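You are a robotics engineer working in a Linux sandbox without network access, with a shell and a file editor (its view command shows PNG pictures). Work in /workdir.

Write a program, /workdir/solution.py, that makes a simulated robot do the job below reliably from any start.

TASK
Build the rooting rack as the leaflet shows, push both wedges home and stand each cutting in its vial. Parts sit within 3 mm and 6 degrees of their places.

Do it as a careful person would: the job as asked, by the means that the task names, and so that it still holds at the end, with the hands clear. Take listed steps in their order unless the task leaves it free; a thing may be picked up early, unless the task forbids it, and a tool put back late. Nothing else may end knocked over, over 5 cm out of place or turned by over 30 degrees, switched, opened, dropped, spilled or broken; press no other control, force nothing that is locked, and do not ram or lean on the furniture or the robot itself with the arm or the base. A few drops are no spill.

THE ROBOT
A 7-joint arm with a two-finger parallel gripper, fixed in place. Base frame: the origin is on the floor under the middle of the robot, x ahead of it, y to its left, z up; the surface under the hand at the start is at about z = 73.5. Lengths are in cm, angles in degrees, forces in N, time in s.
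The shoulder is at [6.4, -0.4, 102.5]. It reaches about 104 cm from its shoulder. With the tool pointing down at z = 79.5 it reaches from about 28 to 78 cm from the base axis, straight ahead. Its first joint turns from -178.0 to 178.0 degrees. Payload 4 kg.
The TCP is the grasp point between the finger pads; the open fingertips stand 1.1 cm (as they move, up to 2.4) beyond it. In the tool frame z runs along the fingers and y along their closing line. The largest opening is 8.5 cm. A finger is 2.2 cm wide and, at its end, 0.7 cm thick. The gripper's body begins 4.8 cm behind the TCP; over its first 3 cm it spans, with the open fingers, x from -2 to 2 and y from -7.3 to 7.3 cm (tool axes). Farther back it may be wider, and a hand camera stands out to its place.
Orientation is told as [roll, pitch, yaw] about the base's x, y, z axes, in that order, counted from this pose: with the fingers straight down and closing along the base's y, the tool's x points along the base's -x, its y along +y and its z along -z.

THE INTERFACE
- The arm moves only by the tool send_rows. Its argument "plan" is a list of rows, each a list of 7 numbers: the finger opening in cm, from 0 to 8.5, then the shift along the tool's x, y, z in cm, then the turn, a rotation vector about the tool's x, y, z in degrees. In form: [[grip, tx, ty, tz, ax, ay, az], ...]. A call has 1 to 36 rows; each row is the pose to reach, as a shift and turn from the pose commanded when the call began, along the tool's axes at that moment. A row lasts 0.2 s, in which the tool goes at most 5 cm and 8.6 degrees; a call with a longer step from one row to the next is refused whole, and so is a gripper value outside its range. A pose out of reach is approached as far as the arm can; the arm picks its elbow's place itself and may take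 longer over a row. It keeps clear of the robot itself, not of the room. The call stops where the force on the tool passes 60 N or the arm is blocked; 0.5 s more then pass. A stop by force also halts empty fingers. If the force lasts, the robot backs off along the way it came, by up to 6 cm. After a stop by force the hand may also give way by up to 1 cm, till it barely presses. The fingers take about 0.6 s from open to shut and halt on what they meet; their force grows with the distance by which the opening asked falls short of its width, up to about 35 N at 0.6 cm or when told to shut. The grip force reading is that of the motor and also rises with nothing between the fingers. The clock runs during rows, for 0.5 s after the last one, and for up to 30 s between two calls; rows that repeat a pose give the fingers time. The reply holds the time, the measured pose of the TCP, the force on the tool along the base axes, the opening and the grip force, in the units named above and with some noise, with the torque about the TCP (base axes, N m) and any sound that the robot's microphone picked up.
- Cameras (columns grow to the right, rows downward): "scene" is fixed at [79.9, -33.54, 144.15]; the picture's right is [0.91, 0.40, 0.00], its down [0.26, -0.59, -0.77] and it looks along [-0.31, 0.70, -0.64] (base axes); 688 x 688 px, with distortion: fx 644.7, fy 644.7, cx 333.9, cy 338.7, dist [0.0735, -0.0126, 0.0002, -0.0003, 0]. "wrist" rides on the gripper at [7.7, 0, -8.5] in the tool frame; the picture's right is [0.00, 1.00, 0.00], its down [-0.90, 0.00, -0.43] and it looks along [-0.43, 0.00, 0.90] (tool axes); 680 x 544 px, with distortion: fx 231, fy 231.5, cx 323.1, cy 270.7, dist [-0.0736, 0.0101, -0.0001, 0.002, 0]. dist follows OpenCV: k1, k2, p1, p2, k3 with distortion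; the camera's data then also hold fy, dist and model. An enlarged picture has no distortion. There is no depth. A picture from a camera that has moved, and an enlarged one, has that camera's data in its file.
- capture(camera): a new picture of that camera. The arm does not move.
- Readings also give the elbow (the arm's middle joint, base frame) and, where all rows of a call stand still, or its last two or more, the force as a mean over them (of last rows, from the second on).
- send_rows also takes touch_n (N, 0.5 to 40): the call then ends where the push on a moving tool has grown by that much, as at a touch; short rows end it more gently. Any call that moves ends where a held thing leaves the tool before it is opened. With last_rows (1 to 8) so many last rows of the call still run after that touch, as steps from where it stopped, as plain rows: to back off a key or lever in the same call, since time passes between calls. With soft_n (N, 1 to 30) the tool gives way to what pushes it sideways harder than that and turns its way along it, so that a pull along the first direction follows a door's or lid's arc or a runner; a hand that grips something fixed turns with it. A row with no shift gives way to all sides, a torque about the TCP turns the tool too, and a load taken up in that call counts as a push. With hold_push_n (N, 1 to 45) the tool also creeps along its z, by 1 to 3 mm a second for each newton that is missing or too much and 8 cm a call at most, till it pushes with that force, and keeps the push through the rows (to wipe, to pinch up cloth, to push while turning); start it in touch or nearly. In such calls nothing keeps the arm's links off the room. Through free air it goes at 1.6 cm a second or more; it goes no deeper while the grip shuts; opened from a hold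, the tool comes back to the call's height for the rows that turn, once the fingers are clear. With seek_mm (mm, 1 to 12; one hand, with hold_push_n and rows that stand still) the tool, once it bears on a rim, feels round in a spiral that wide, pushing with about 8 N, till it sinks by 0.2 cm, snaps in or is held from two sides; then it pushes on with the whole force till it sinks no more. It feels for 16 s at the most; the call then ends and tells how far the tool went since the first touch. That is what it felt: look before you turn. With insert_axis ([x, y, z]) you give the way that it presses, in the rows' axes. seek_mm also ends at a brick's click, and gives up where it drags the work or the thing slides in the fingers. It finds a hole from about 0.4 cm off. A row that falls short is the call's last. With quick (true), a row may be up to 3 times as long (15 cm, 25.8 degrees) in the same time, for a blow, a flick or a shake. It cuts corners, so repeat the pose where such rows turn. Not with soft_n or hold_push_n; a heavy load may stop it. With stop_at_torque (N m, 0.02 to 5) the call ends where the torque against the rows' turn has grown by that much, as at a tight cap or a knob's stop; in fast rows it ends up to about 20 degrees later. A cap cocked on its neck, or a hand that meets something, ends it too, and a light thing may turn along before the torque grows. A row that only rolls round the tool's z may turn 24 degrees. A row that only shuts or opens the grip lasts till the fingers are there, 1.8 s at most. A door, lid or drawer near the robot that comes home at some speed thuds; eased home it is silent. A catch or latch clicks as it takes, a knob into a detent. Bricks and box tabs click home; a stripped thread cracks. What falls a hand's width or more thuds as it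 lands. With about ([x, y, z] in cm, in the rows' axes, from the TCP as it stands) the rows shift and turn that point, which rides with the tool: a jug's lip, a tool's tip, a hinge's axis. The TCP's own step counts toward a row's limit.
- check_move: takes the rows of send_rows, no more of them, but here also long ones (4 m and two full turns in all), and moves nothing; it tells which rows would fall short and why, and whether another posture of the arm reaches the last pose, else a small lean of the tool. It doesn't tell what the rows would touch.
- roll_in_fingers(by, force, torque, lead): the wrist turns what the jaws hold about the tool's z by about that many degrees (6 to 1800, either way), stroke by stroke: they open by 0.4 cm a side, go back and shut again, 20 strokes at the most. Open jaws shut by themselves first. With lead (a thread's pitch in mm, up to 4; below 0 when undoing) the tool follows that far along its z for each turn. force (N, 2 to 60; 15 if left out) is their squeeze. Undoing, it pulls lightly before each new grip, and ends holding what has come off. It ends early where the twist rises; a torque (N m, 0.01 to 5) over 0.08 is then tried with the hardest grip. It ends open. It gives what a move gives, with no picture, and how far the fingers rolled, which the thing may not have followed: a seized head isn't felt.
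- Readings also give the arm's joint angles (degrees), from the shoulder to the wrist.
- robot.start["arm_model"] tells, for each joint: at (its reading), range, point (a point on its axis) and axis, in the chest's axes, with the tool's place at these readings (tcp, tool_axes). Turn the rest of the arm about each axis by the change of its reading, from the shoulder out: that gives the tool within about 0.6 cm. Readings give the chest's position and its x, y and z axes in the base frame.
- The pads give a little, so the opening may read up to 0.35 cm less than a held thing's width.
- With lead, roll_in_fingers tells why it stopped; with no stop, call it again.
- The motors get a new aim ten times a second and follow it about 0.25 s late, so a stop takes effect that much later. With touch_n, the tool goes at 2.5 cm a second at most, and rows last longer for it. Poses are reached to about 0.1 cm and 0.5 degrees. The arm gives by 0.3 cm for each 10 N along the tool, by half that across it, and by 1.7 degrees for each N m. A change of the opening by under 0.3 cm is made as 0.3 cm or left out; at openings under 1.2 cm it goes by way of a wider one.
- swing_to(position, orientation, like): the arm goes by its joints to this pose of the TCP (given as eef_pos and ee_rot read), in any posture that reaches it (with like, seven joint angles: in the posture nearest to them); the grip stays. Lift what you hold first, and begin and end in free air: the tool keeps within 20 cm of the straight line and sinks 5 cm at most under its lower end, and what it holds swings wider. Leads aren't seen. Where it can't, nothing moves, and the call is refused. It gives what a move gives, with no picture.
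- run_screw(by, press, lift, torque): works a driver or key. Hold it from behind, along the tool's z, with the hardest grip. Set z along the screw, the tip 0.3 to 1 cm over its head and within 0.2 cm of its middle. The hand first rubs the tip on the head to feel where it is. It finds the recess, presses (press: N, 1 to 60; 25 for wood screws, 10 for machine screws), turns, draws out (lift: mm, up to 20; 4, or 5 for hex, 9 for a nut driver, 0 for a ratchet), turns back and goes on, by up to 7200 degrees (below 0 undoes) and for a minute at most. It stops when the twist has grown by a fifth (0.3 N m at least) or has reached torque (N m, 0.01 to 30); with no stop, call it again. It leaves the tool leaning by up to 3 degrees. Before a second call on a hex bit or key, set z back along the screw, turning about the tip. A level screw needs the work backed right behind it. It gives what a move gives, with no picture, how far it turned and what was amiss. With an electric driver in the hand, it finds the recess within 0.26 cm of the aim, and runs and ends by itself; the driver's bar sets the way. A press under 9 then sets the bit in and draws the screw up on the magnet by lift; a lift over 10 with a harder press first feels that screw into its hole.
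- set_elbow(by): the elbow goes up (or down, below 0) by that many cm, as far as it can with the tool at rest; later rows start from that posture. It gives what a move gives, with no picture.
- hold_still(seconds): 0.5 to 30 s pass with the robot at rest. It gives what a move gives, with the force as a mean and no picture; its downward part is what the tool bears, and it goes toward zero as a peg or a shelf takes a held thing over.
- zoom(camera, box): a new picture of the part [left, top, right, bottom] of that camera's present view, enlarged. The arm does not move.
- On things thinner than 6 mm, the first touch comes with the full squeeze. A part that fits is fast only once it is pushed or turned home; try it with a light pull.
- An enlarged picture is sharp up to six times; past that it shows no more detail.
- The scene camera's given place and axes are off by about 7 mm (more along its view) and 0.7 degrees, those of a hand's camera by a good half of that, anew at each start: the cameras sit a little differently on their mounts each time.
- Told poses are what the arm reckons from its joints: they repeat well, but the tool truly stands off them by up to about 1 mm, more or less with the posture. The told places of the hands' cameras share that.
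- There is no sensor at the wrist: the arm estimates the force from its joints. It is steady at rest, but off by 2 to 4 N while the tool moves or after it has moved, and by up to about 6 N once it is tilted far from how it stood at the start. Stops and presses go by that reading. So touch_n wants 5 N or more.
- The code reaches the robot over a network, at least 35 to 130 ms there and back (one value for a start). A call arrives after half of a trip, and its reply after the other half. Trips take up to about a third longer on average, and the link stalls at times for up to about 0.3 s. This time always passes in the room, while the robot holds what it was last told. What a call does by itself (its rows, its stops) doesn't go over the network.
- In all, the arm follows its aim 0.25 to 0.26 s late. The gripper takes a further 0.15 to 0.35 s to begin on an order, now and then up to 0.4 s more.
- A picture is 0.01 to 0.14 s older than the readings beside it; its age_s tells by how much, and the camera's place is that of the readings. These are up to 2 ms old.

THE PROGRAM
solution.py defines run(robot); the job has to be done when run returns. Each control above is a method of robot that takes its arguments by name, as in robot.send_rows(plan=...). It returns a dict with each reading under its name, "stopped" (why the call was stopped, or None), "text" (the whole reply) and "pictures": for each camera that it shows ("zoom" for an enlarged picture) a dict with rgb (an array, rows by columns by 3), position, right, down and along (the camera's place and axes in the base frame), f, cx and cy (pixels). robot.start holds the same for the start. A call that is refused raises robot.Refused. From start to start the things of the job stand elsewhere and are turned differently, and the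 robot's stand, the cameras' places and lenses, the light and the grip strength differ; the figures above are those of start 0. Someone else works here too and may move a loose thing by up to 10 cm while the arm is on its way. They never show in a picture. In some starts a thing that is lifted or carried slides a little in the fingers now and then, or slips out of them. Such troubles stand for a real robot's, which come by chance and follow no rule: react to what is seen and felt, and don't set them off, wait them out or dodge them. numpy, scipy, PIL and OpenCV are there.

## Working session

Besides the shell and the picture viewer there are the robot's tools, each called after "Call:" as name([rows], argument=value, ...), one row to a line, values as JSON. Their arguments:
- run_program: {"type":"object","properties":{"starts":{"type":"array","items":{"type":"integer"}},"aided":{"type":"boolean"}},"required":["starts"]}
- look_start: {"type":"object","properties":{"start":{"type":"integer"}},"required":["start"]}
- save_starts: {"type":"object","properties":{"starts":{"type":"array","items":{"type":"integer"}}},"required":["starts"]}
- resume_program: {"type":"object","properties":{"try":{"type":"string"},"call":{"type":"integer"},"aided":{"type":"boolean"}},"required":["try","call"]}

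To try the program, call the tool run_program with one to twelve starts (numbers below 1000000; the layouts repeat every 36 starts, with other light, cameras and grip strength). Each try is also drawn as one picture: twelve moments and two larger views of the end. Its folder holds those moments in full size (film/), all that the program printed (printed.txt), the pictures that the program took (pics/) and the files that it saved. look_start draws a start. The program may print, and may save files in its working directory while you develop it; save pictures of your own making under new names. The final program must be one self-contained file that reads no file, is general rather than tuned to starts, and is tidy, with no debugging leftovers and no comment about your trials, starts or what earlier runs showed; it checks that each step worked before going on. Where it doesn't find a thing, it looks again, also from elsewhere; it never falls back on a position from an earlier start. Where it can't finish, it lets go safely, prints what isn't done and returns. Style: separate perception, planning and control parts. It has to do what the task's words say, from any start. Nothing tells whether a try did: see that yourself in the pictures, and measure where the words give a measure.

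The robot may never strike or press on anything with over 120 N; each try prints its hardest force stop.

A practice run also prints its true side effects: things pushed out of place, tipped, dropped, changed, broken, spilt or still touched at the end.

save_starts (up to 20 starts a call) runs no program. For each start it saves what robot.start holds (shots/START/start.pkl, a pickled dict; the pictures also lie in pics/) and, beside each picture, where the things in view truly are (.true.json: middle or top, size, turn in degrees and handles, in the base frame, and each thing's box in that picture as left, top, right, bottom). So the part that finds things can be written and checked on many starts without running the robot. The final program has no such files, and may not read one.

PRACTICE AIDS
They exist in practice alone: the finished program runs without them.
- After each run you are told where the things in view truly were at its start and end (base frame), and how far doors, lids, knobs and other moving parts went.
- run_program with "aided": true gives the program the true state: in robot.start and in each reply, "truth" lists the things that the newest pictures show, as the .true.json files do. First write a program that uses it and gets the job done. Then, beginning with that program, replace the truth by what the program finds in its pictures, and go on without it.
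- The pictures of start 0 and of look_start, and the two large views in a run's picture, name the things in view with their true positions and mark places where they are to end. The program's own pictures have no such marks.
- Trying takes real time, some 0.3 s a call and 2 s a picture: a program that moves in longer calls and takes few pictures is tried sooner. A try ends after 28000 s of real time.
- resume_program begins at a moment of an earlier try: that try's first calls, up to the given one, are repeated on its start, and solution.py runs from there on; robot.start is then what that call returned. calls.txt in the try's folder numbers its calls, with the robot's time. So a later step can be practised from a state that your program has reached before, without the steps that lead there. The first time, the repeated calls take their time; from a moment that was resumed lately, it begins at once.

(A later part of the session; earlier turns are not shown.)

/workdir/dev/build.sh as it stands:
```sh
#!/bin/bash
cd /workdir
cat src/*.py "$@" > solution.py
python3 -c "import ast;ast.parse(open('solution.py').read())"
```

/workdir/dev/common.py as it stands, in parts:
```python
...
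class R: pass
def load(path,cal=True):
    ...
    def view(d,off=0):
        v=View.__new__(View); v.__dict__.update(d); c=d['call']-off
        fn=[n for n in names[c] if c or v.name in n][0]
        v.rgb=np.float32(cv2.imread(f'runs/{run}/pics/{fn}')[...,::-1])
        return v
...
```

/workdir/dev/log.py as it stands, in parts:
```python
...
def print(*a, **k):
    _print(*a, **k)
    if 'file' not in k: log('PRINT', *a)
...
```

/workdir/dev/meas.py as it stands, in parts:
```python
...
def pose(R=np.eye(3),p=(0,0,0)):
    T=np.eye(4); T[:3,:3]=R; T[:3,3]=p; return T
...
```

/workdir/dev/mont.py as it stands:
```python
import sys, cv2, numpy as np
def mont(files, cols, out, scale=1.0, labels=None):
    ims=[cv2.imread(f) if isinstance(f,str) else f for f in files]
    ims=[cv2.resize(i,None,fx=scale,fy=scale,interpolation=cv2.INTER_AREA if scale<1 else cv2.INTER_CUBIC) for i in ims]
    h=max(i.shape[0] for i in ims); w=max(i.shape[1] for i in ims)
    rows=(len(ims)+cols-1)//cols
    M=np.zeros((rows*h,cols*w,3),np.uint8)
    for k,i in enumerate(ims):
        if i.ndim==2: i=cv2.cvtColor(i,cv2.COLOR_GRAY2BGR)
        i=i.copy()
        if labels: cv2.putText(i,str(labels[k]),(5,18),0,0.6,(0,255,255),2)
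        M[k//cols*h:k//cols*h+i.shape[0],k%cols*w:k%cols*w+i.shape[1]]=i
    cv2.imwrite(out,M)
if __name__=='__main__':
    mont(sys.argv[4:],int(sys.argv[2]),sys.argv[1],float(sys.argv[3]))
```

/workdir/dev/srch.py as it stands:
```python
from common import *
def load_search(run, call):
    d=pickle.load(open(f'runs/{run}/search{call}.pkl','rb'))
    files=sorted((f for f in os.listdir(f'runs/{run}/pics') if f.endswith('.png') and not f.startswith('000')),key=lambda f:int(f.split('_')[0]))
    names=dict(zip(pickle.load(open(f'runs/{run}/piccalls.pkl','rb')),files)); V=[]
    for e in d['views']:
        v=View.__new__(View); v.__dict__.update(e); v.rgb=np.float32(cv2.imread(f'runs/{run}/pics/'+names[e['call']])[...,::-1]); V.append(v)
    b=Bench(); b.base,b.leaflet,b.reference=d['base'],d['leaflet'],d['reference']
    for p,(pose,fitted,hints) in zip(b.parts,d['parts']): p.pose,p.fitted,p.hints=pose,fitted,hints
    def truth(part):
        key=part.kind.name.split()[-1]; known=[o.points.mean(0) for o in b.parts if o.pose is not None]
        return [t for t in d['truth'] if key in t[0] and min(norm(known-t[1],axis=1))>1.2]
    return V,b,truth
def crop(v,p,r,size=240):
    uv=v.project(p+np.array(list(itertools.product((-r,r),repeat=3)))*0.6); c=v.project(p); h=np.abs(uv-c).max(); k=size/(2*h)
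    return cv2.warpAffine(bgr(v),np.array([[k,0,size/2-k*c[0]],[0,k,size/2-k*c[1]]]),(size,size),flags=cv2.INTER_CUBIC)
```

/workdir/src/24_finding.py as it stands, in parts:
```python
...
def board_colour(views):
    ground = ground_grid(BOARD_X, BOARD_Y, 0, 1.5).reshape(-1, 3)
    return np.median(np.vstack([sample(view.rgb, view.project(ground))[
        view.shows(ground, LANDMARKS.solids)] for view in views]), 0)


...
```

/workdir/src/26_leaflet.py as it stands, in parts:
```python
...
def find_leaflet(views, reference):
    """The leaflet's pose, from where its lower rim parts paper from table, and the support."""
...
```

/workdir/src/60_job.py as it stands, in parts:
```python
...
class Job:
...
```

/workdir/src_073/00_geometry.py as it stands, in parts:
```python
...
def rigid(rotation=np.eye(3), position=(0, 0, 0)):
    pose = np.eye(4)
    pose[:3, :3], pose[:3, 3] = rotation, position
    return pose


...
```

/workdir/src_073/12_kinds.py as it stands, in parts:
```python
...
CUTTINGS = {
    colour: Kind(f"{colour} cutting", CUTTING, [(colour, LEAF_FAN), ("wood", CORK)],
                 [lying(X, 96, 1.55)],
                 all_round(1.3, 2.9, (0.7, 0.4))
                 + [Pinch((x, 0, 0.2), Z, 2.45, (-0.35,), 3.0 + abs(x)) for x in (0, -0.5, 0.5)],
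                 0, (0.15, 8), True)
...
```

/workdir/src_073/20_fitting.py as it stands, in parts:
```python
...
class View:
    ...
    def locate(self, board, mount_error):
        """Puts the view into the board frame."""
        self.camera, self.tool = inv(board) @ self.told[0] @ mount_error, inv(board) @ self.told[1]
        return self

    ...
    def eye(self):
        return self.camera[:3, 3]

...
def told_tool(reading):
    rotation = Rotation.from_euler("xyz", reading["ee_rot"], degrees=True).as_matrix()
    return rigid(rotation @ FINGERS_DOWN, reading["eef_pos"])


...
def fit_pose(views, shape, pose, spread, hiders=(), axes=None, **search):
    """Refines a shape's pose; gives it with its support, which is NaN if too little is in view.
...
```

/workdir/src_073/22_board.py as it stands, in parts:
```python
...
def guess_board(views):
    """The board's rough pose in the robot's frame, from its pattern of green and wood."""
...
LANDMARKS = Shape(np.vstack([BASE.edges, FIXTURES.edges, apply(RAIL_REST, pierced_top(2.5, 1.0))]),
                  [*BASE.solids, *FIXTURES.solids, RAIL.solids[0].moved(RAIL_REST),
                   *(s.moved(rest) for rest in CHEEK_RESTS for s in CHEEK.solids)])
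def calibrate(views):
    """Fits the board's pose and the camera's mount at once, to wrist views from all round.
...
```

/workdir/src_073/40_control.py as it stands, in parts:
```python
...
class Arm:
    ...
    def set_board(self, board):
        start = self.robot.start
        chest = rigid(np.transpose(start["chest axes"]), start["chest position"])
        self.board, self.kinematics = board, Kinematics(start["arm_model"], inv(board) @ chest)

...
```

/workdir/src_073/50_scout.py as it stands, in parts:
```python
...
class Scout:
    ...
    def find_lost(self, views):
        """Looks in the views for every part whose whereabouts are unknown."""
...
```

View /workdir/runs/074_start28/film.png

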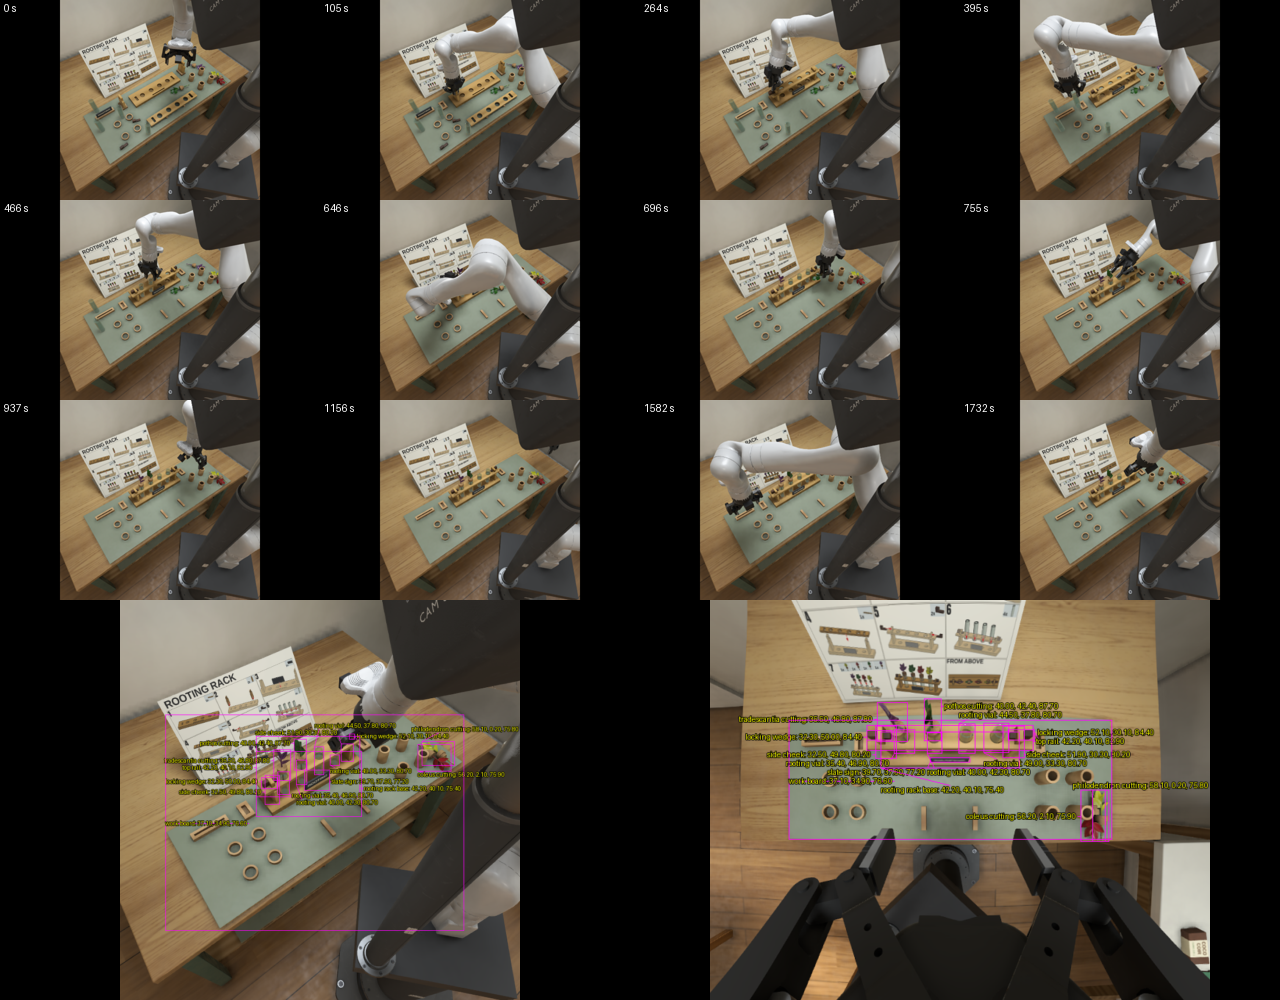

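View /workdir/runs/074_start31/film.png

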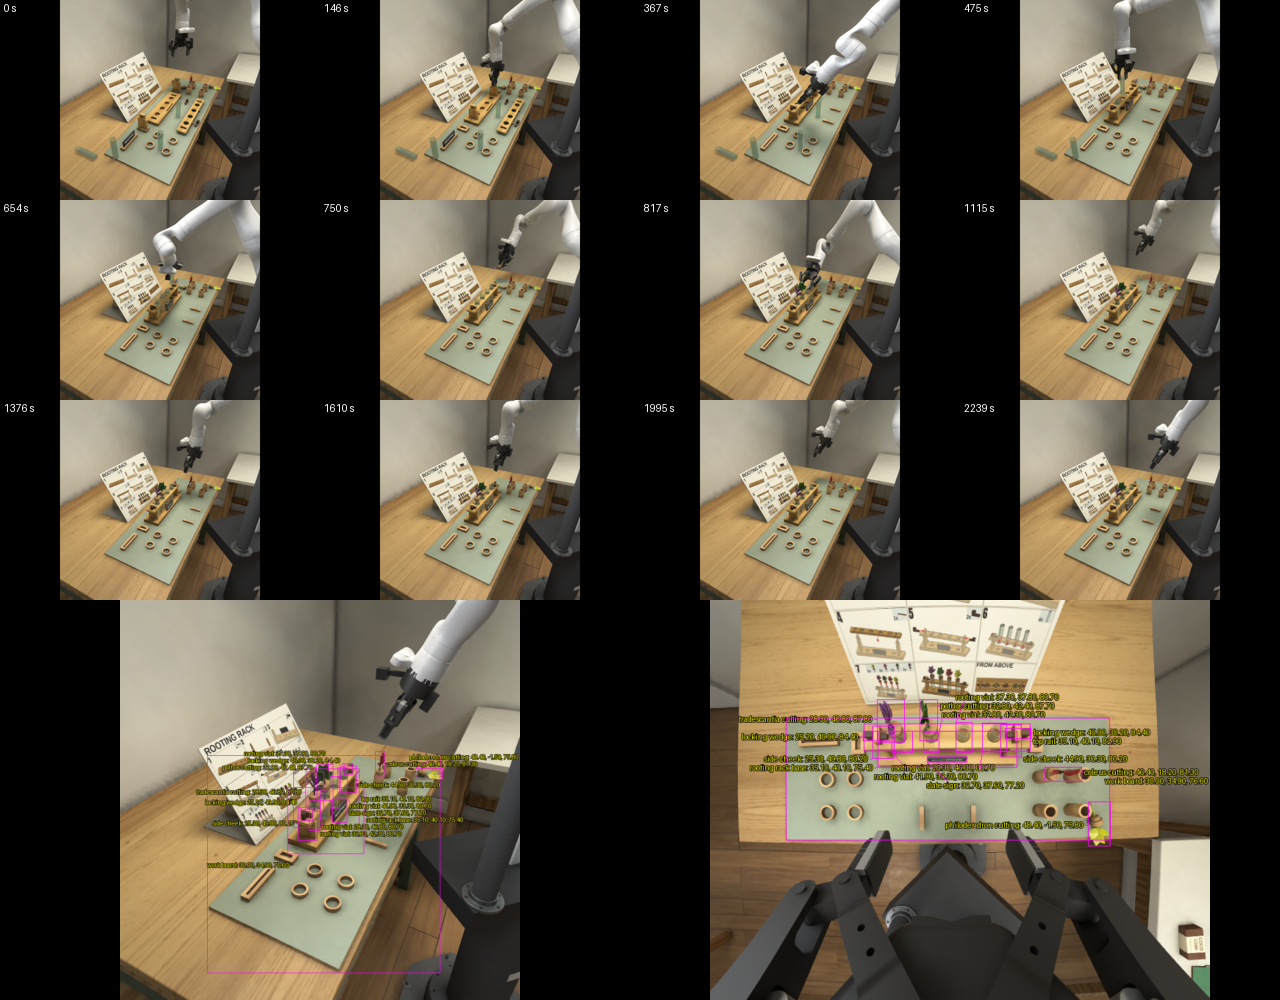

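```bash
cd /workdir; ls runs/074_start28 runs/074_start31; ls runs/074_start28/pics | head -40; cat dev/log.py dev/st.py dev/pic.py dev/mkres.py dev/py dev/ed.py; ls dev
```

```text
runs/074_start28:
calls.txt
film
film.png
pics
printed.txt
solution.py

runs/074_start31:
calls.txt
film
film.png
pics
printed.txt
solution.py
000_scene.json
000_scene.png
000_wrist.json
000_wrist.png
001_scene.json
001_scene.png
002_zoom.json
002_zoom.png
003_zoom.json
003_zoom.png
004_zoom.json
004_zoom.png
007_wrist.json
007_wrist.png
011_wrist.json
011_wrist.png
015_wrist.json
015_wrist.png
018_wrist.json
018_wrist.png
023_wrist.json
023_wrist.png
025_wrist.json
025_wrist.png
029_wrist.json
029_wrist.png
032_wrist.json
032_wrist.png
034_wrist.json
034_wrist.png
038_wrist.json
038_wrist.png
042_wrist.json
042_wrist.png
044_zoom.json
044_zoom.png
046_wrist.json
046_wrist.png
047_zoom.json
047_zoom.png


# ---- development logging (not part of the final program) ----
import pickle, time, traceback, sys, copy
np.set_printoptions(suppress=True, linewidth=200, precision=2)
_LOG = open('log.txt', 'w'); _T0 = time.time(); _S = dict(n=0, job=None, truth=None); _FITS = []
def log(*a):
    print(f"#{_S['n']}", *a, file=_LOG, flush=True)
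class _Spy:
    def __init__(self, robot): self._r = robot; self.start = robot.start; self.Refused = robot.Refused
    def __getattr__(self, name):
        f = getattr(self._r, name)
        def call(**k):
            try: r = f(**k)
            except self.Refused as e:
                log('REFUSED', name, str(e)[:150]); raise
            _S['n'] += 1
            for p in r.get('pictures', {}).values(): p['call'] = _S['n']; _S.setdefault('pics', []).append(_S['n'])
            if 'truth' in r and r.get('pictures'): _S['truth'] = r['truth']
            if 'eef_pos' in r:
                arm = _S['job'].arm; T = inv(arm.board) @ told_tool(r)
                snd = [l[:80] for l in r['text'].replace('heard: \n','heard: ').split('\n') if 'sound' in l or 'heard' in l]
                log(f"  {name[:5]} n{len(k.get('plan', []))}", {a: b for a, b in k.items() if a not in ('plan', 'position', 'orientation', 'like')} or '', f"t{r['t']:.0f}", T[:3, 3], 'F', np.round(arm.board[:3, :3].T @ r['force'], 1), 'g', r['grip_width'], r['grasp_force'], (r['stopped'] or '')[:70], *snd)
            return r
        return call
_vi = View.__init__
def _view_init(self, picture, *a):
    _vi(self, picture, *a); self.call = picture.get('call', 0)
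View.__init__ = _view_init
def _light(v):
    w = copy.copy(v); w.rgb = None; return w.__dict__
_fp = fit_pose
_NAMES = {id(globals()[n]): n for n in 'BASE CHEEK SLATE RAIL WEDGE VIAL CUTTING LEAFLET LANDMARKS'.split()}
def fit_pose(views, shape, pose, spread, hiders=(), axes=None, **k):
    out, s = _fp(views, shape, pose, spread, hiders, axes, **k)
    chain = [sys._getframe(i).f_code.co_name for i in (1, 2, 3, 4, 5)]
    if not {'find', 'held_pose', 'askew'} & set(chain):
        A = pose if axes is None else axes
        who = next(c for c in chain if c not in ('settle_pose', '<listcomp>', '<genexpr>', 'best_fit', '<lambda>', 'fit'))
        log(' fit', who, _NAMES.get(id(shape), 'rack'), [v.call for v in views][:4], untwist(inv(A) @ out @ inv(pose) @ A), f's{s:.2f}', 'at', out[:3, 3])
        _FITS.append(dict(who=who, shape=_NAMES.get(id(shape)) or shape.edges, views=[_light(v) for v in views], pose=pose, spread=spread, hiders=[(h.pose, h.half, h.is_round) for h in hiders], axes=axes, out=out, s=s, k=k))
    return out, s
_hp = held_pose
def held_pose(views, shape, pose, A, hiders):
    out, s = _hp(views, shape, pose, A, hiders)
    log(' held', _NAMES.get(id(shape)), [v.call for v in views][:4], untwist(inv(A) @ out @ inv(pose) @ A), f's{s:.2f}', 'at', out[:3, 3])
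    _FITS.append(dict(who='in_hand', shape=_NAMES.get(id(shape)), views=[_light(v) for v in views], pose=pose, spread=None, hiders=[(h.pose, h.half, h.is_round) for h in hiders], axes=A, out=out, s=s, k={}))
    return out, s
_ff = Finder.find
def _find(self, kind, *a):
    p, s = _ff(self, kind, *a); log(' found', kind.name, None if p is None else (p[:3, 3], p[:3, 2]), round(s, 2)); return p, s
Finder.find = _find
_nm = Planner.next_move
def _next(self, seat):
    m = _nm(self, seat)
    if isinstance(m, Nudge): log('PLAN nudge', m.part.kind.name, m.part.pose[:3, 3], m.stroke); return m
    f = m and bool(m.seat); tl = lambda T: round(angle_between(T[:3, 2], -Z))
    log('PLAN', seat.name, m and (m.part.kind.name, m.part.pose[:3, 3], '>', m.goal[:3, 3], f, m.width, tl(m.part.pose @ m.grasp), tl(m.goal @ m.grasp), round(m.cost, 1)))
    return m
Planner.next_move = _next
_st = Job.step
def _step(self, seat):
    b = self.bench
    if not self.hand.move: pickle.dump(dict(n=_S['n'], start={k: v for k, v in self.arm.robot.start.items() if k != 'pictures'}, board=self.arm.board, mount=self.arm.mount_errors, opening=self.arm.opening,
                     base=b.base, leaflet=b.leaflet, reference=b.reference, parts=[(p.pose, p.fitted) for p in b.parts], order=[s.name.split()[0] for s in self.seats[-4:]],
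                     seats=[b.parts.index(s.part) if s.part else None for s in self.seats]), open(f"state{_S['n']}.pkl", 'wb'))
    log('STEP', seat.name, 'real', round(time.time() - _T0))
    return _st(self, seat)
Job.step = _step
_cs = colour_share
def colour_share(views, part, *a):
    r = _cs(views, part, *a); log(' share', sys._getframe(1).f_code.co_name, part.kind.name, round(float(r), 2)); return r
_se = Scout.check_seated
def _seated(self, seat, part, place):
    try: _se(self, seat, part, place)
    finally: log('SEATED', seat.name, part.pose is not None and np.array(seat.miss(self.bench.base, part.pose)))
Scout.check_seated = _seated
def restore(robot, path):
    d = pickle.load(open(path, 'rb')); now = robot.start
    robot.start = d['start']
    job = _S['job'] = Job(robot); arm, b = job.arm, job.bench
    arm.reading, arm.mount_errors, arm.opening = now, d['mount'] if isinstance(d['mount'], dict) else dict(wrist=d['mount'], scene=np.eye(4)), d['opening']; arm.set_board(d['board'])
    b.base = d.get('base', np.eye(4))
    b.leaflet, b.reference = d['leaflet'], d['reference']
    for p, (pose, fitted) in zip(b.parts, d['parts']): p.pose, p.fitted, p.hints = pose, fitted, (shift(0, -10, 30),)
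    job.seats = rack_seats(d['order'])
    for s, k in zip(job.seats, d['seats']): s.part = None if k is None else b.parts[k]
    _S['n'] = d['n']; arm.told_aim = told_tool(now)
    return job
def main(robot):
    job = _S['job'] = Job(robot); job.run()
_print = print
def print(*a, **k):
    _print(*a, **k)
    if 'file' not in k: log('PRINT', *a)
def run(robot):
    try: main(_Spy(robot))
    except Exception: print(traceback.format_exc()[-900:])
    pickle.dump(_FITS, open('fits.pkl', 'wb')); pickle.dump(_S.get('pics', []), open('piccalls.pkl', 'wb'))
    print('calls', _S['n'], 'real', round(time.time() - _T0), 't', _S['job'].arm.reading['t'])

def resume(robot, path):
    job = restore(robot, path)
    job.scout.survey = lambda: None; seats = job.seats; globals()['rack_seats'] = lambda o: seats
    if any(s.part for s in seats[6:]):
        whole = job.complete; job.complete = lambda ss: len(ss) > 6 and whole(ss)
    job.run()
_ask = Finder.askew
def _askew(self, kind, *a):
    p, s = _ask(self, kind, *a); log(' askew', kind.name, (p[:3, 3], p[:3, 2]), round(s, 2)); return p, s
Finder.askew = _askew
from common import *
def state(path):
    d=pickle.load(open(path,'rb')); r=R(); r.start=d['start']; job=Job(r); arm,b=job.arm,job.bench
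    arm.mount_errors=d['mount']; arm.set_board(d['board']); b.base=d['base']; b.leaflet,b.reference=d['leaflet'],d['reference']
    for p,(pose,fitted) in zip(b.parts,d['parts']): p.pose,p.fitted=pose,fitted
    job.seats=rack_seats(d['order'])
    for s,k in zip(job.seats,d['seats']): s.part=None if k is None else b.parts[k]
    return job
def tilt(T): return round(angle_between(T[:3,2],-Z))
# dev/pic.py RUN call call ... : montage of the pictures of those calls -> view/a.png
import sys,os,pickle,cv2,numpy as np
run=sys.argv[1]; S=int(os.environ.get('S',480)); C=int(os.environ.get('C',3))
pc=pickle.load(open(f'/workdir/runs/{run}/piccalls.pkl','rb'))
files=sorted((f for f in os.listdir(f'/workdir/runs/{run}/pics') if f.endswith('.png') and not f.startswith('000')),key=lambda f:int(f.split('_')[0]))
m=dict(zip(pc,files)); ims=[]
for a in sys.argv[2:]:
    c,*box=a.split(':'); im=cv2.imread(f'/workdir/runs/{run}/pics/'+m[int(c)])
    if box: l,t,r,b=map(int,box[0].split(',')); im=im[t:b,l:r]
    k=S/max(im.shape[:2]); im=cv2.resize(im,None,fx=k,fy=k,interpolation=cv2.INTER_CUBIC if k>1 else cv2.INTER_AREA)
    o=np.zeros((S,S,3),np.uint8); o[:im.shape[0],:im.shape[1]]=im[:S,:S]; cv2.putText(o,c,(4,16),0,0.6,(0,255,255),2); ims.append(o)
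while len(ims)%C: ims.append(ims[0]*0)
cv2.imwrite('/workdir/view/a.png',np.vstack([np.hstack(ims[i:i+C]) for i in range(0,len(ims),C)]))
import sys,base64,zlib,subprocess
run,call=sys.argv[1:3]
d=base64.b64encode(zlib.compress(open(f'/workdir/runs/{run}/state{call}.pkl','rb').read())).decode()
open('/tmp/res.py','w').write(f'''
def main(robot):
    import base64, zlib
    open('from.pkl', 'wb').write(zlib.decompress(base64.b64decode({d!r})))
    resume(robot, 'from.pkl')
''')
subprocess.run(['/workdir/dev/build.sh','dev/log.py','/tmp/res.py',*sys.argv[3:]])
#!/bin/bash
cd /workdir; PYTHONPATH=/workdir/dev:$PYTHONPATH exec python3 "$@"
def sub(f,a,b):
    f='/workdir/src/'+f if not f.startswith('dev/') else '/workdir/'+f
    s=open(f).read(); assert s.count(a)==1,(f,s.count(a),a); open(f,'w').write(s.replace(a,b))
def cut(f,start,end,new):
    f='/workdir/src/'+f; s=open(f).read(); i=s.index(start); j=s.index(end,i) if end else len(s); open(f,'w').write(s[:i]+new+s[j:])
brief.sh
build.sh
cal10.pkl
common.py
drops.py
ed.py
final_candidate.py
g4.py
gf.py
gs.py
hj.py
hs.py
lg
log.py
m1.py
m2.py
m3.py
meas.py
mkres.py
mont.py
mv.py
pic.py
py
rs.py
sh.py
show.py
show2.py
showlog.py
srch.py
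st.py
stops.py
t1.py
t_any.py
t_b.py
t_board.py
t_cal.py
t_cork.py
t_cs.py
t_dbg.py
t_find.py
t_fl.py
t_h.py
t_h0.py
t_h2.py
t_j.py
t_lf.py
t_mem.py
t_mem2.py
t_mv.py
t_plan.py
t_plan2.py
t_rack.py
t_rand.py
t_rv.py
t_s.py
t_sc.py
t_sl.py
t_sm.py
t_stray.py
t_top.py
t_tour.py
t_v.py
t_v2.py
t_v3.py
t_vh.py
t_w.py
t_w2.py
t_wd.py
t_wd2.py
t_wh.py
t_x.py
t_y.py
tab.py
wf.py
x1.py
```

```bash
cd /workdir; cat dev/common.py; cat dev/t_any.py | head -60; ls runs/074_start31/pics | grep wrist.png | head -12; ls shots | tr '\n' ' '; python3 - <<'E'
import cv2,numpy as np,os
ims=[]
for run in ('074_start28','074_start31'):
    fs=[f for f in sorted(os.listdir(f'runs/{run}/pics')) if f.endswith('wrist.png')][1:11]
    row=[cv2.resize(cv2.imread(f'runs/{run}/pics/{f}'),None,fx=.47,fy=.47,interpolation=cv2.INTER_AREA) for f in fs]
    ims+= [np.hstack(row[:5]),np.hstack(row[5:])]
cv2.imwrite('view/a.png',np.vstack(ims))
E
```

```text
import sys, pickle, time, glob, numpy as np, cv2
sys.path.insert(0,'/workdir'); sys.path.insert(0,'/workdir/dev')
from solution import *
from mont import mont
np.set_printoptions(suppress=True,linewidth=170,precision=2)
class R: pass
def load(path,cal=True):
    d=pickle.load(open(path,'rb')); r=R(); r.start=d['start']; arm=Arm(r); arm.set_board(d['board'])
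    cam=lambda p: rigid(Rotation.from_matrix(np.c_[p['right'],p['down'],p['along']]).as_matrix(),p['position'])
    mount=inv(told_tool(r.start))@cam(r.start['pictures']['wrist'])
    views=[arm.view(p,'wrist') for p,_ in d['pics']]
    for v in views: v.told=(v.told[0],v.told[0]@inv(mount)); arm.locate(v)
    if cal:
        board,sup=fit_pose(views,LANDMARKS,np.eye(4),(1.2,1.2,0.4,0,0,1.2))
        arm.set_board(arm.board@board); [arm.locate(v) for v in views]
        b,m,sup=calibrate(views)
        arm.set_board(arm.board@b); arm.mount_errors['wrist']=m; [arm.locate(v) for v in views]
        d['sup']=sup
    return d,arm,views
def bgr(v): return cv2.cvtColor(np.clip(v.rgb,0,255).astype(np.uint8),cv2.COLOR_RGB2BGR)
def truths(d,arm):
    out=[]; by=untwist(arm.board)[5]
    for t in d['truth']:
        p=apply(inv(arm.board),t['centre'])
        if not any(n==t['name'] and norm(p-q)<0.5 for n,q,_,_ in out): out.append((t['name'],p,(t['yaw']-by+180)%360-180,t['tilt']))
    return out
SURVEYS=['runs/008_start0/survey.pkl']+sorted(glob.glob('runs/009_*/survey.pkl'),key=lambda s:int(s.split('start')[1].split('/')[0]))
def overlay(v,shape,pose,hiders=(),size=400,green=False,pad=1.3,others=()):
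    uv=v.project(apply(pose,shape.skin)); lo,hi=np.clip(uv.min(0),0,v.size),np.clip(uv.max(0),0,v.size); c=(lo+hi)/2; h=max((hi-lo).max()/2*pad,10); k=size/(2*h)
    M=np.array([[k,0,size/2-k*c[0]],[0,k,size/2-k*c[1]]])
    src=bgr(v) if not green else cv2.cvtColor(np.clip(128+greenness(v.rgb)*500,0,255).astype(np.uint8),cv2.COLOR_GRAY2BGR)
    im=cv2.warpAffine(src,M,(size,size),flags=cv2.INTER_CUBIC)
    for sh,po,col in ((shape,pose,(0,0,255)),*[(a,b,(255,255,0)) for a,b in others]):
        for pc in visible_pieces(v,sh,po,hiders):
            for q in (v.project(apply(po,pc[::3]))@M[:,:2].T+M[:,2]):
                if 0<=q[0]<size-1 and 0<=q[1]<size-1: im[int(round(q[1])),int(round(q[0]))]=col; im[int(round(q[1]))+(q[1]<size-2),int(round(q[0]))]=col
    return im
import solution as SOL, os
def load_fits(run):
    F=pickle.load(open(f'runs/{run}/fits.pkl','rb')); cache={}
    files=sorted((f for f in os.listdir(f'runs/{run}/pics') if f.endswith('.png') and not f.startswith('000')),key=lambda f:int(f.split('_')[0]))
    names={c:[f] for c,f in zip(pickle.load(open(f'runs/{run}/piccalls.pkl','rb')),files)}; names[0]=['000_scene.png','000_wrist.png']
    def view(d,off=0):
        v=View.__new__(View); v.__dict__.update(d); c=d['call']-off
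        fn=[n for n in names[c] if c or v.name in n][0]
        v.rgb=np.float32(cv2.imread(f'runs/{run}/pics/{fn}')[...,::-1])
        return v
    for f in F:
        f['get']=lambda off=0,f=f:[view(d,off) for d in f['views']]; f['calls']=[d['call'] for d in f['views']]
        f['name']=f['shape'] if isinstance(f['shape'],str) else 'rack'
        f['shape']=getattr(SOL,f['shape']) if isinstance(f['shape'],str) else Shape(f['shape'],BASE.solids)
        f['hiders']=[Solid(*h) for h in f['hiders']]
    return F
from srch import *
LOG=[]
for nm in ('find','near','askew'):
    def wrap(f,nm=nm):
        def g(self,kind,*a):
            t=time.time(); p,s=f(self,kind,*a); LOG.append((kind,nm,p,s,time.time()-t)); return p,s
        return g
    setattr(Finder,nm,wrap(getattr(Finder,nm)))
for a in sys.argv[1:]:
    run,calls=a.split(':')
    calls=sorted(int(f.split('search')[1][:-4]) for f in glob.glob(f'runs/{run}/search*.pkl'))[:int(calls[1:])] if calls[0]=='*' else map(int,calls.split(','))
    for call in calls:
        V,b,truth=load_search(run,call); lost=b.lost(); T={p:truth(p) for p in lost}; LOG.clear()
        Scout(None,b).find_lost(V)
        for p in lost:
            def err(pose): return min([norm(apply(pose,p.kind.shape.skin.mean(0))-t[1]) for t in T[p]],default=-1) if pose is not None else -1
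            print(run,call,p.kind.name,[(np.round(t[1],1).tolist(),t[3]) for t in T[p]][:1],'|',*[f'{nm} {s:.2f}/{err(q):.1f}' for k,nm,q,s,dt in LOG if k is p.kind],'=>',None if p.pose is None else (round(float(err(p.pose)),1),round(angle_between(p.pose[:3,2],Z))),f'{sum(l[4] for l in LOG):.0f}s',flush=True)
000_wrist.png
007_wrist.png
011_wrist.png
014_wrist.png
017_wrist.png
022_wrist.png
026_wrist.png
029_wrist.png
032_wrist.png
034_wrist.png
038_wrist.png
043_wrist.png
0 1 10 11 12 13 14 15 16 17 18 19 2 20 21 22 23 24 25 3 4 5 6 7 8 9 
```

View /workdir/view/a.png

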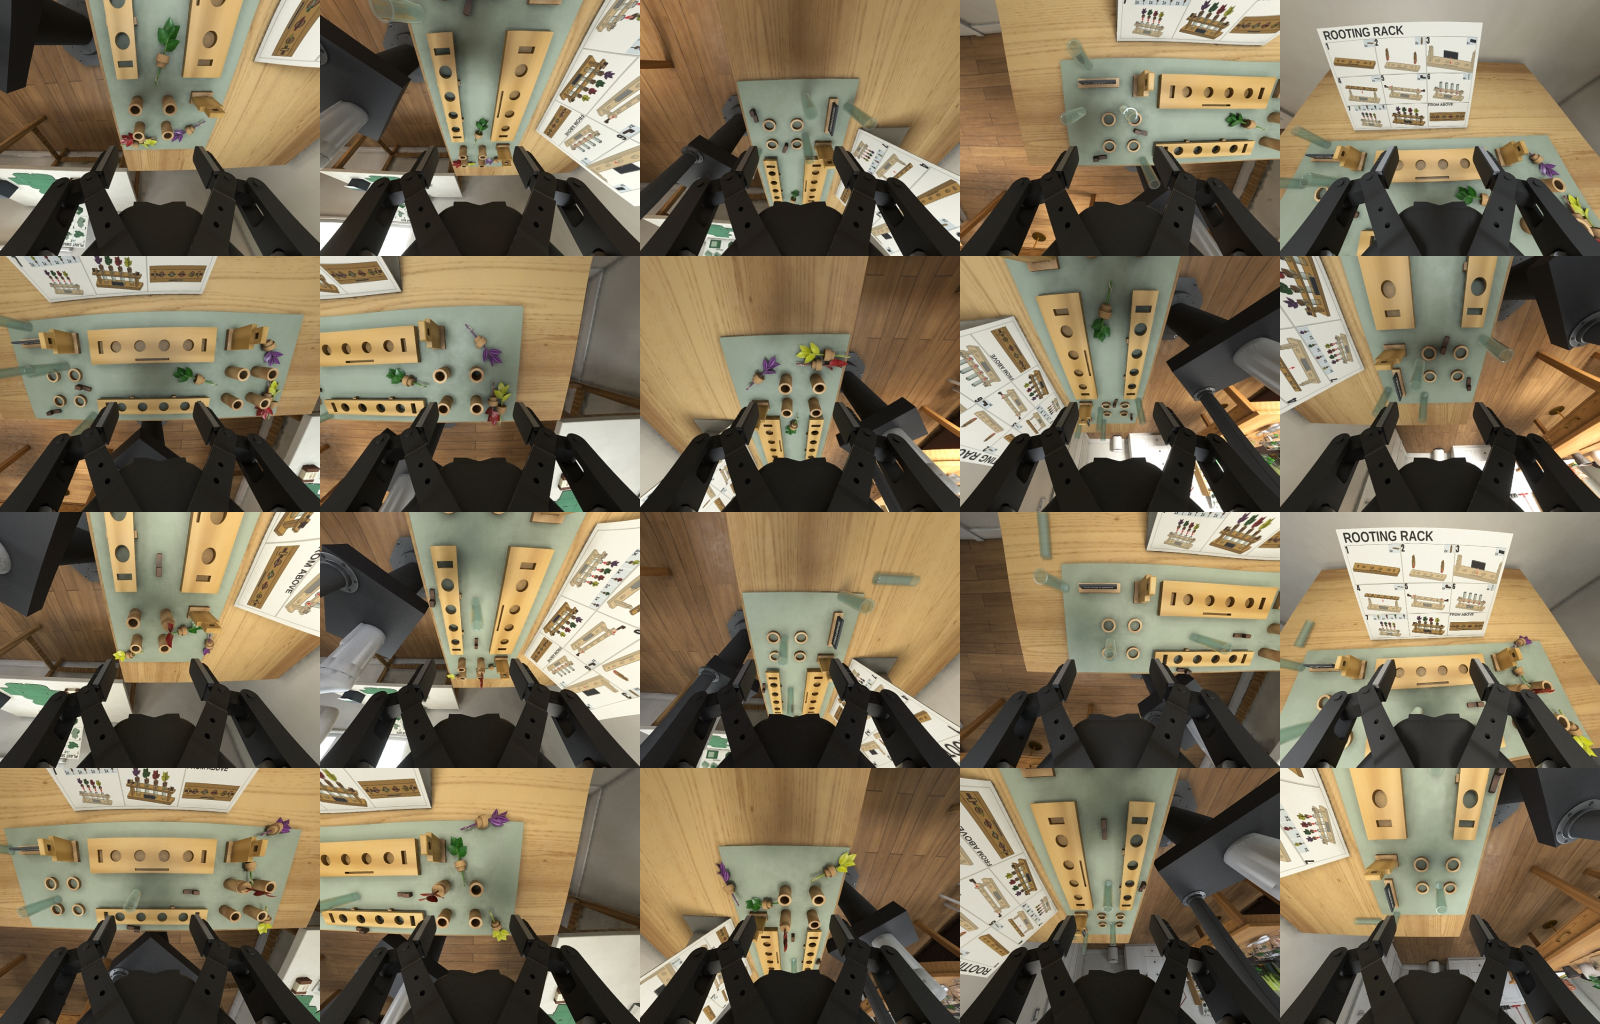

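Call:
save_starts(starts=[26,27,28,29,30,31,32,33,34,35])

```text
shots/26: start.pkl, pics/000_scene.true.json, pics/000_wrist.true.json
shots/27: start.pkl, pics/000_scene.true.json, pics/000_wrist.true.json
shots/28: start.pkl, pics/000_scene.true.json, pics/000_wrist.true.json
shots/29: start.pkl, pics/000_scene.true.json, pics/000_wrist.true.json
shots/30: start.pkl, pics/000_scene.true.json, pics/000_wrist.true.json
shots/31: start.pkl, pics/000_scene.true.json, pics/000_wrist.true.json
shots/32: start.pkl, pics/000_scene.true.json, pics/000_wrist.true.json
shots/33: start.pkl, pics/000_scene.true.json, pics/000_wrist.true.json
shots/34: start.pkl, pics/000_scene.true.json, pics/000_wrist.true.json
shots/35: start.pkl, pics/000_scene.true.json, pics/000_wrist.true.json
```

```bash
cd /workdir; cat dev/t_rand.py; cat dev/srch.py; cat runs/074_start28/pics/007_wrist.json; sed -n 1,12p runs/074_start28/calls.txt; cat dev/mont.py
```

```text
import t_plan, t_plan2
from t_plan import *
real=t_plan.scene
POOL={}
for s in range(26):
    for p in real(s)[1].parts[4:]: POOL.setdefault(p.kind.name.split()[-1],[]).append(p.pose)
def rscene(seed):
    rng=np.random.default_rng(seed); arm,b=real(int(rng.integers(26)))
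    for p in b.parts[4:]: p.pose=None
    for p in b.parts[:3:-1]:
        while True:
            L=POOL[p.kind.name.split()[-1]]; T=L[rng.integers(len(L))].copy(); c=T[:3,3].copy()
            lying=p.kind is VIALS and abs(T[2,2])<0.5
            if p.kind.is_soft: T=shift(*c[:2],0)@turn(Z,bearing(T[:3,2])-bearing(p.kind.rests[0][:3,2]))@p.kind.rests[0]; c=T[:3,3].copy()
            T=shift(c+np.r_[rng.normal(size=2)*(0.1 if lying else 1.5),0])@turn(Z,rng.normal()*(1 if lying else 25))@shift(-c)@T
            if (ground_height(apply(T,Z))<0)!=(ground_height(c)<0): continue
            p.pose=T; others=[x for x in [*FIXTURES.solids,*b.rack(),*moved(LEAFLET.solids,b.leaflet),*(x for o in b.parts if o is not p for x in o.solids)]]
            pts=p.points; core=apply(T,np.vstack([x.skin(0.4) for x in p.kind.shape.solids[:4]]))
            if clearance(pts[None],others)[0]>-0.3 and clearance(core[None],others)[0]>0.15 and (p.kind is not VIALS or lying or box(BOARD_X,BOARD_Y,span(99)).distance(T[:3,3])<-1.4 or T[2,3]<-0.5): break
    return arm,b
t_plan2.scene=rscene
if __name__=='__main__':
    for s in range(*map(int,sys.argv[1:3])): t_plan2.sim(s,False)
from common import *
def load_search(run, call):
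    d=pickle.load(open(f'runs/{run}/search{call}.pkl','rb'))
    files=sorted((f for f in os.listdir(f'runs/{run}/pics') if f.endswith('.png') and not f.startswith('000')),key=lambda f:int(f.split('_')[0]))
    names=dict(zip(pickle.load(open(f'runs/{run}/piccalls.pkl','rb')),files)); V=[]
    for e in d['views']:
        v=View.__new__(View); v.__dict__.update(e); v.rgb=np.float32(cv2.imread(f'runs/{run}/pics/'+names[e['call']])[...,::-1]); V.append(v)
    b=Bench(); b.base,b.leaflet,b.reference=d['base'],d['leaflet'],d['reference']
    for p,(pose,fitted,hints) in zip(b.parts,d['parts']): p.pose,p.fitted,p.hints=pose,fitted,hints
    def truth(part):
        key=part.kind.name.split()[-1]; known=[o.points.mean(0) for o in b.parts if o.pose is not None]
        return [t for t in d['truth'] if key in t[0] and min(norm(known-t[1],axis=1))>1.2]
    return V,b,truth
def crop(v,p,r,size=240):
    uv=v.project(p+np.array(list(itertools.product((-r,r),repeat=3)))*0.6); c=v.project(p); h=np.abs(uv-c).max(); k=size/(2*h)
    return cv2.warpAffine(bgr(v),np.array([[k,0,size/2-k*c[0]],[0,k,size/2-k*c[1]]]),(size,size),flags=cv2.INTER_CUBIC)
{"position": [41.98, 24.22, 103.06], "right": [0.72, 0.694, 0.0023], "down": [0.5503, -0.573, 0.6074], "along": [0.4229, -0.4361, -0.7944], "f": 231.0, "cx": 323.1, "cy": 270.7, "fy": 231.5, "dist": [-0.0736, 0.0101, -0.0001, 0.002, 0], "model": "radial", "age_s": 0.025}1 1.0 s capture
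2 1.1 s zoom
3 1.2 s zoom
4 1.2 s zoom
5 2.2 s send_rows
6 5.0 s swing_to
7 5.1 s capture
8 7.0 s swing_to
9 8.9 s swing_to
10 9.0 s capture
11 10.8 s swing_to
12 12.6 s swing_to
import sys, cv2, numpy as np
def mont(files, cols, out, scale=1.0, labels=None):
    ims=[cv2.imread(f) if isinstance(f,str) else f for f in files]
    ims=[cv2.resize(i,None,fx=scale,fy=scale,interpolation=cv2.INTER_AREA if scale<1 else cv2.INTER_CUBIC) for i in ims]
    h=max(i.shape[0] for i in ims); w=max(i.shape[1] for i in ims)
    rows=(len(ims)+cols-1)//cols
    M=np.zeros((rows*h,cols*w,3),np.uint8)
    for k,i in enumerate(ims):
        if i.ndim==2: i=cv2.cvtColor(i,cv2.COLOR_GRAY2BGR)
        i=i.copy()
        if labels: cv2.putText(i,str(labels[k]),(5,18),0,0.6,(0,255,255),2)
        M[k//cols*h:k//cols*h+i.shape[0],k%cols*w:k%cols*w+i.shape[1]]=i
    cv2.imwrite(out,M)
if __name__=='__main__':
    mont(sys.argv[4:],int(sys.argv[2]),sys.argv[1],float(sys.argv[3]))
```

```bash
cd /workdir; cat dev/t_plan.py dev/t_plan2.py; cat > dev/rp.py <<'E'
"""Replays the survey of a clean run from its pictures."""
from common import *
import json, os
def picture(run,f):
    d=json.load(open(f'runs/{run}/pics/{f[:-4]}.json')); d['rgb']=cv2.imread(f'runs/{run}/pics/{f}')[...,::-1]; return d
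def survey_views(run,start=None):
    s=int(run.split('start')[1]); r=R(); r.start=pickle.load(open(f'shots/{s if start is None else start}/start.pkl','rb'))
    job=Job(r); arm=job.arm
    cam=lambda p: rigid(Rotation.from_matrix(np.c_[p['right'],p['down'],p['along']]).as_matrix(),p['position'])
    mount=inv(told_tool(r.start))@cam(r.start['pictures']['wrist'])
    v0=[arm.view(p,c) for c,p in r.start['pictures'].items()]
    arm.set_board(guess_board([arm.locate(v) for v in v0]))
    fs=[f for f in sorted(os.listdir(f'runs/{run}/pics'),key=lambda f:int(f.split('_')[0])) if f.endswith('wrist.png')][1:11]
    views=[arm.view(picture(run,f),'wrist') for f in fs]
    for v in views: v.told=(v.told[0],v.told[0]@inv(mount)); arm.locate(v)
    board,sup=fit_pose(views,LANDMARKS,np.eye(4),(1.2,1.2,0.4,0,0,1.2))
    arm.set_board(arm.board@board); [arm.locate(v) for v in views]
    b,m,sup=calibrate(views)
    arm.set_board(arm.board@b); arm.mount_errors['wrist']=m; [arm.locate(v) for v in views]
    job.bench.reference=board_colour(views); job.bench.leaflet,_=find_leaflet(views,job.bench.reference)
    return job,views
if __name__=='__main__':
    for run in sys.argv[1:]:
        job,views=survey_views(run); job.scout.find_lost(views)
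        for p in job.bench.parts[4:]: print(run,p.kind.name,None if p.pose is None else (p.pose[:3,3],p.pose[:3,2]))
        pickle.dump(dict(start={k:v for k,v in job.arm.robot.start.items() if k!='pictures'},board=job.arm.board,mount=job.arm.mount_errors,base=np.eye(4),leaflet=job.bench.leaflet,reference=job.bench.reference,parts=[(p.pose,False) for p in job.bench.parts],order=list(CUTTINGS),seats=[None]*14),open(f'runs/{run}/state0.pkl','wb'))
E
dev/py dev/rp.py 074_start28 074_start31; nproc
```

```text
from common import *
import json, tab
NAMES={'purple':'trade','green':'pothos','red':'coleus','yellow':'philo'}
def scene(s):
    st=pickle.load(open(f'shots/{s}/start.pkl','rb')); T=tab.things(s); b=tab.base(T)
    r=R(); r.start=st; arm=Arm(r); arm.set_board(shift(*b['centre'][:2],74.4)@turn(Z,b['yaw']))
    bench=Bench(); lx=-3
    for t in T:
        c=apply(inv(arm.board),t['centre']); yaw=t['yaw']-b['yaw']
        for p in bench.parts:
            if p.pose is None and NAMES.get(p.kind.name.split()[0],p.kind.name) in t['name']:
                p.pose=shift(c)@turn(Z,yaw)@turn(X,t['tilt'])@shift(0,0,-{'wedge':1,'vial':5.5}.get(p.kind.name,1.55))
                if p.kind is VIALS and t['tilt']>45: lx=max(lx,c[0]+28)
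                break
    bench.leaflet=shift(lx,14,0)@LEAFLET_LEAN
    return arm,bench
def tilt(T): return round(angle_between(T[:3,2],-Z))
if __name__=='__main__':
  for s in map(int,sys.argv[1:]):
    arm,bench=scene(s); P=Planner(arm,bench); out=[]; t0=time.time()
    for seat in rack_seats(list(CUTTINGS)):
        for k in range(5):
            m=P.next_move(seat)
            if isinstance(m,Nudge): out.append(f'<nudge {m.part.kind.name[:3]} {m.stroke.round(1)}>'); m.part.pose=m.goal; continue
            final=m and m.seat
            if m is None: out.append(f'**{seat.name} FAIL**'); break
            d=f'{tilt(m.part.pose@m.grasp)}/{tilt(m.goal@m.grasp)}:{m.cost:.1f}'
            out.append(f'{seat.name.split()[-1][:2]}{d}' if final else f'[{m.part.kind.name[:3]}>{m.goal[0,3]:.0f},{m.goal[1,3]:.0f} {d}]')
            m.part.pose=m.goal if final else shift(-max(0,apply(m.goal,m.part.kind.shape.skin)[:,2].min())*Z)@m.goal
            if final: m.part.fitted=True; break
    print(s,' '.join(out),round(time.time()-t0),flush=True)
from t_plan import *
class A2(Arm):
    q=None; w=8.5
    joints=property(lambda s:s.q); width=property(lambda s:s.w)
    def travel(s,posture,points,solids):
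        t=time.time(); r=plan_route(s.kinematics,s.q,posture,points,solids,s.hold); t=time.time()-t
        if r is not None and s.hold:
            p=s.kinematics.forward(between(s.q,*r))[0][:,:3,3]; o=max(np.abs(p[:,0]).max()-44,-23.5-p[:,1].min())
            if o>1: s.out.append(f'(out{o:.0f})')
        if r is not None and (len(r)>3 or t>2): s.out.append(f'(r{len(r)} {t:.0f}s)')
        if r is None: s.out.append('**NOWAY**'); s.bad=(s.q,posture,points,solids); BAD.append((s.kinematics,*s.bad))
        s.q=posture
BAD=[]
def sim(s,verbose=True):
    arm,bench=scene(s); arm.__class__=A2; P=Planner(arm,bench); H=Hand(arm,bench,None,P); out=arm.out=[]; t0=time.time(); K=arm.kinematics
    arm.q=lookout(K,leaning(*SURVEY[-1]),hand_skin(8.5),[BLANKET])
    def up(tool,q): arm.q=H.over(tool,K.follow(tool[None],q[None])[0][0])[1]
    for seat in rack_seats(list(CUTTINGS)):
        for k in range(8):
            m=P.next_move(seat)
            if m is None: out.append(f'**{seat.name} FAIL**'); break
            if isinstance(m,Nudge):
                arm.w=0; H.go_over(shift(3.5*Z)@m.part.pose@m.tool,m.posture)
                out.append(f'<nudge {m.part.kind.name[:3]} {m.stroke[:2].round(1)}>'); m.part.pose=m.goal; continue
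            arm.w=m.width+PLAY; H.go_over(shift(3.5*Z)@m.part.pose@m.grasp,m.pick)
            d=f'{tilt(m.part.pose@m.grasp)}/{tilt(m.goal@m.grasp)}'+('v' if (m.goal@m.grasp)[2,0]<-0.6 else '')
            if verbose or not m.seat: out.append(f'{seat.name.split()[-1][:2]}{d}' if m.seat else f'[{m.part.kind.name[:3]} {m.width} {m.goal[0,3]:.0f},{m.goal[1,3]:.0f}]')
            if m.cost>8: out.append(f'!{m.part.kind.name[:3]}{m.cost:.0f}')
            arm.hold='firm'; H.move=m; arm.w=m.width; up(m.part.pose@m.grasp,m.pick); m.part.pose=None
            H.go_over(shift(m.seat.entry+Z if m.seat else 0*Z)@m.goal@m.grasp,m.place)
            arm.hold=None; H.move=None; arm.w=m.width+PLAY; up(m.goal@m.grasp@shift(0,0,-3),m.place)
            m.part.pose=m.goal
            if m.seat and seat.kind is WEDGES:
                pl=P.pressing(seat,m.part); out.append(f'p{tilt(pl[0])}' if pl else '**NOPRESS**')
                if pl: arm.w=6.0; H.go_over(*pl)
            if m.seat: bench.accept(seat,m.part); break
        else: out.append(f'**{seat.name} LOOP**')
    print(s,' '.join(out),round(time.time()-t0),flush=True)
if __name__=='__main__':
    for s in map(int,sys.argv[1:]): sim(s,bool(os.environ.get('V')))
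    for K,q0,q1,pts,sol in BAD[:4]:
        po=K.forward(np.array([q0,q1]))[0]; print(q0.round(),q1.round(),po[:,:3,3],po[:,:3,2],clearance(carried(po,pts),sol,3.0),arm_clearance(K,np.array([q0,q1]),sol))
074_start28 wedge (array([-34.01, -20.09,   0.  ]), array([0., 0., 1.]))
074_start28 wedge (array([-21.38, -11.68,   0.  ]), array([0., 0., 1.]))
074_start28 vial (array([-20.08, -21.55,   0.  ]), array([0., 0., 1.]))
074_start28 vial (array([-36.33,   7.27,   0.  ]), array([0., 0., 1.]))
074_start28 vial (array([-38.95,  -5.23,   0.  ]), array([0., 0., 1.]))
074_start28 vial (array([-26.43,  -4.74,   0.  ]), array([0., 0., 1.]))
074_start28 purple cutting (array([32.78,  0.46,  1.5 ]), array([ 0.66, -0.75, -0.06]))
074_start28 green cutting (array([13.73, -9.55,  1.63]), array([-0.95,  0.27, -0.14]))
074_start28 red cutting (array([ 36.64, -15.37,   1.43]), array([-0.04, -1.  ,  0.08]))
074_start28 yellow cutting (array([ 39.18, -18.52,   1.62]), array([ 0.06,  0.99, -0.13]))
074_start31 wedge (array([11.6 , -9.99, -0.  ]), array([0., 0., 1.]))
074_start31 wedge (array([ -6.  , -22.31,   0.  ]), array([0., 0., 1.]))
074_start31 vial (array([-30.45, -12.68,   0.  ]), array([0., 0., 1.]))
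074_start31 vial (array([-43.27,   2.87,   0.  ]), array([0., 0., 1.]))
074_start31 vial (array([ -4.63, -10.76,   0.  ]), array([0., 0., 1.]))
074_start31 vial (array([-47.41,  10.43,   0.5 ]), array([-0.02,  1.  ,  0.  ]))
074_start31 purple cutting (array([32.85,  7.87,  1.7 ]), array([ 0.9 ,  0.38, -0.21]))
074_start31 green cutting (array([28.21, -2.44,  1.58]), array([-0.22,  0.97, -0.12]))
074_start31 red cutting None
074_start31 yellow cutting (array([ 38.13, -18.54,   1.62]), array([ 0.45, -0.88, -0.16]))
2
```

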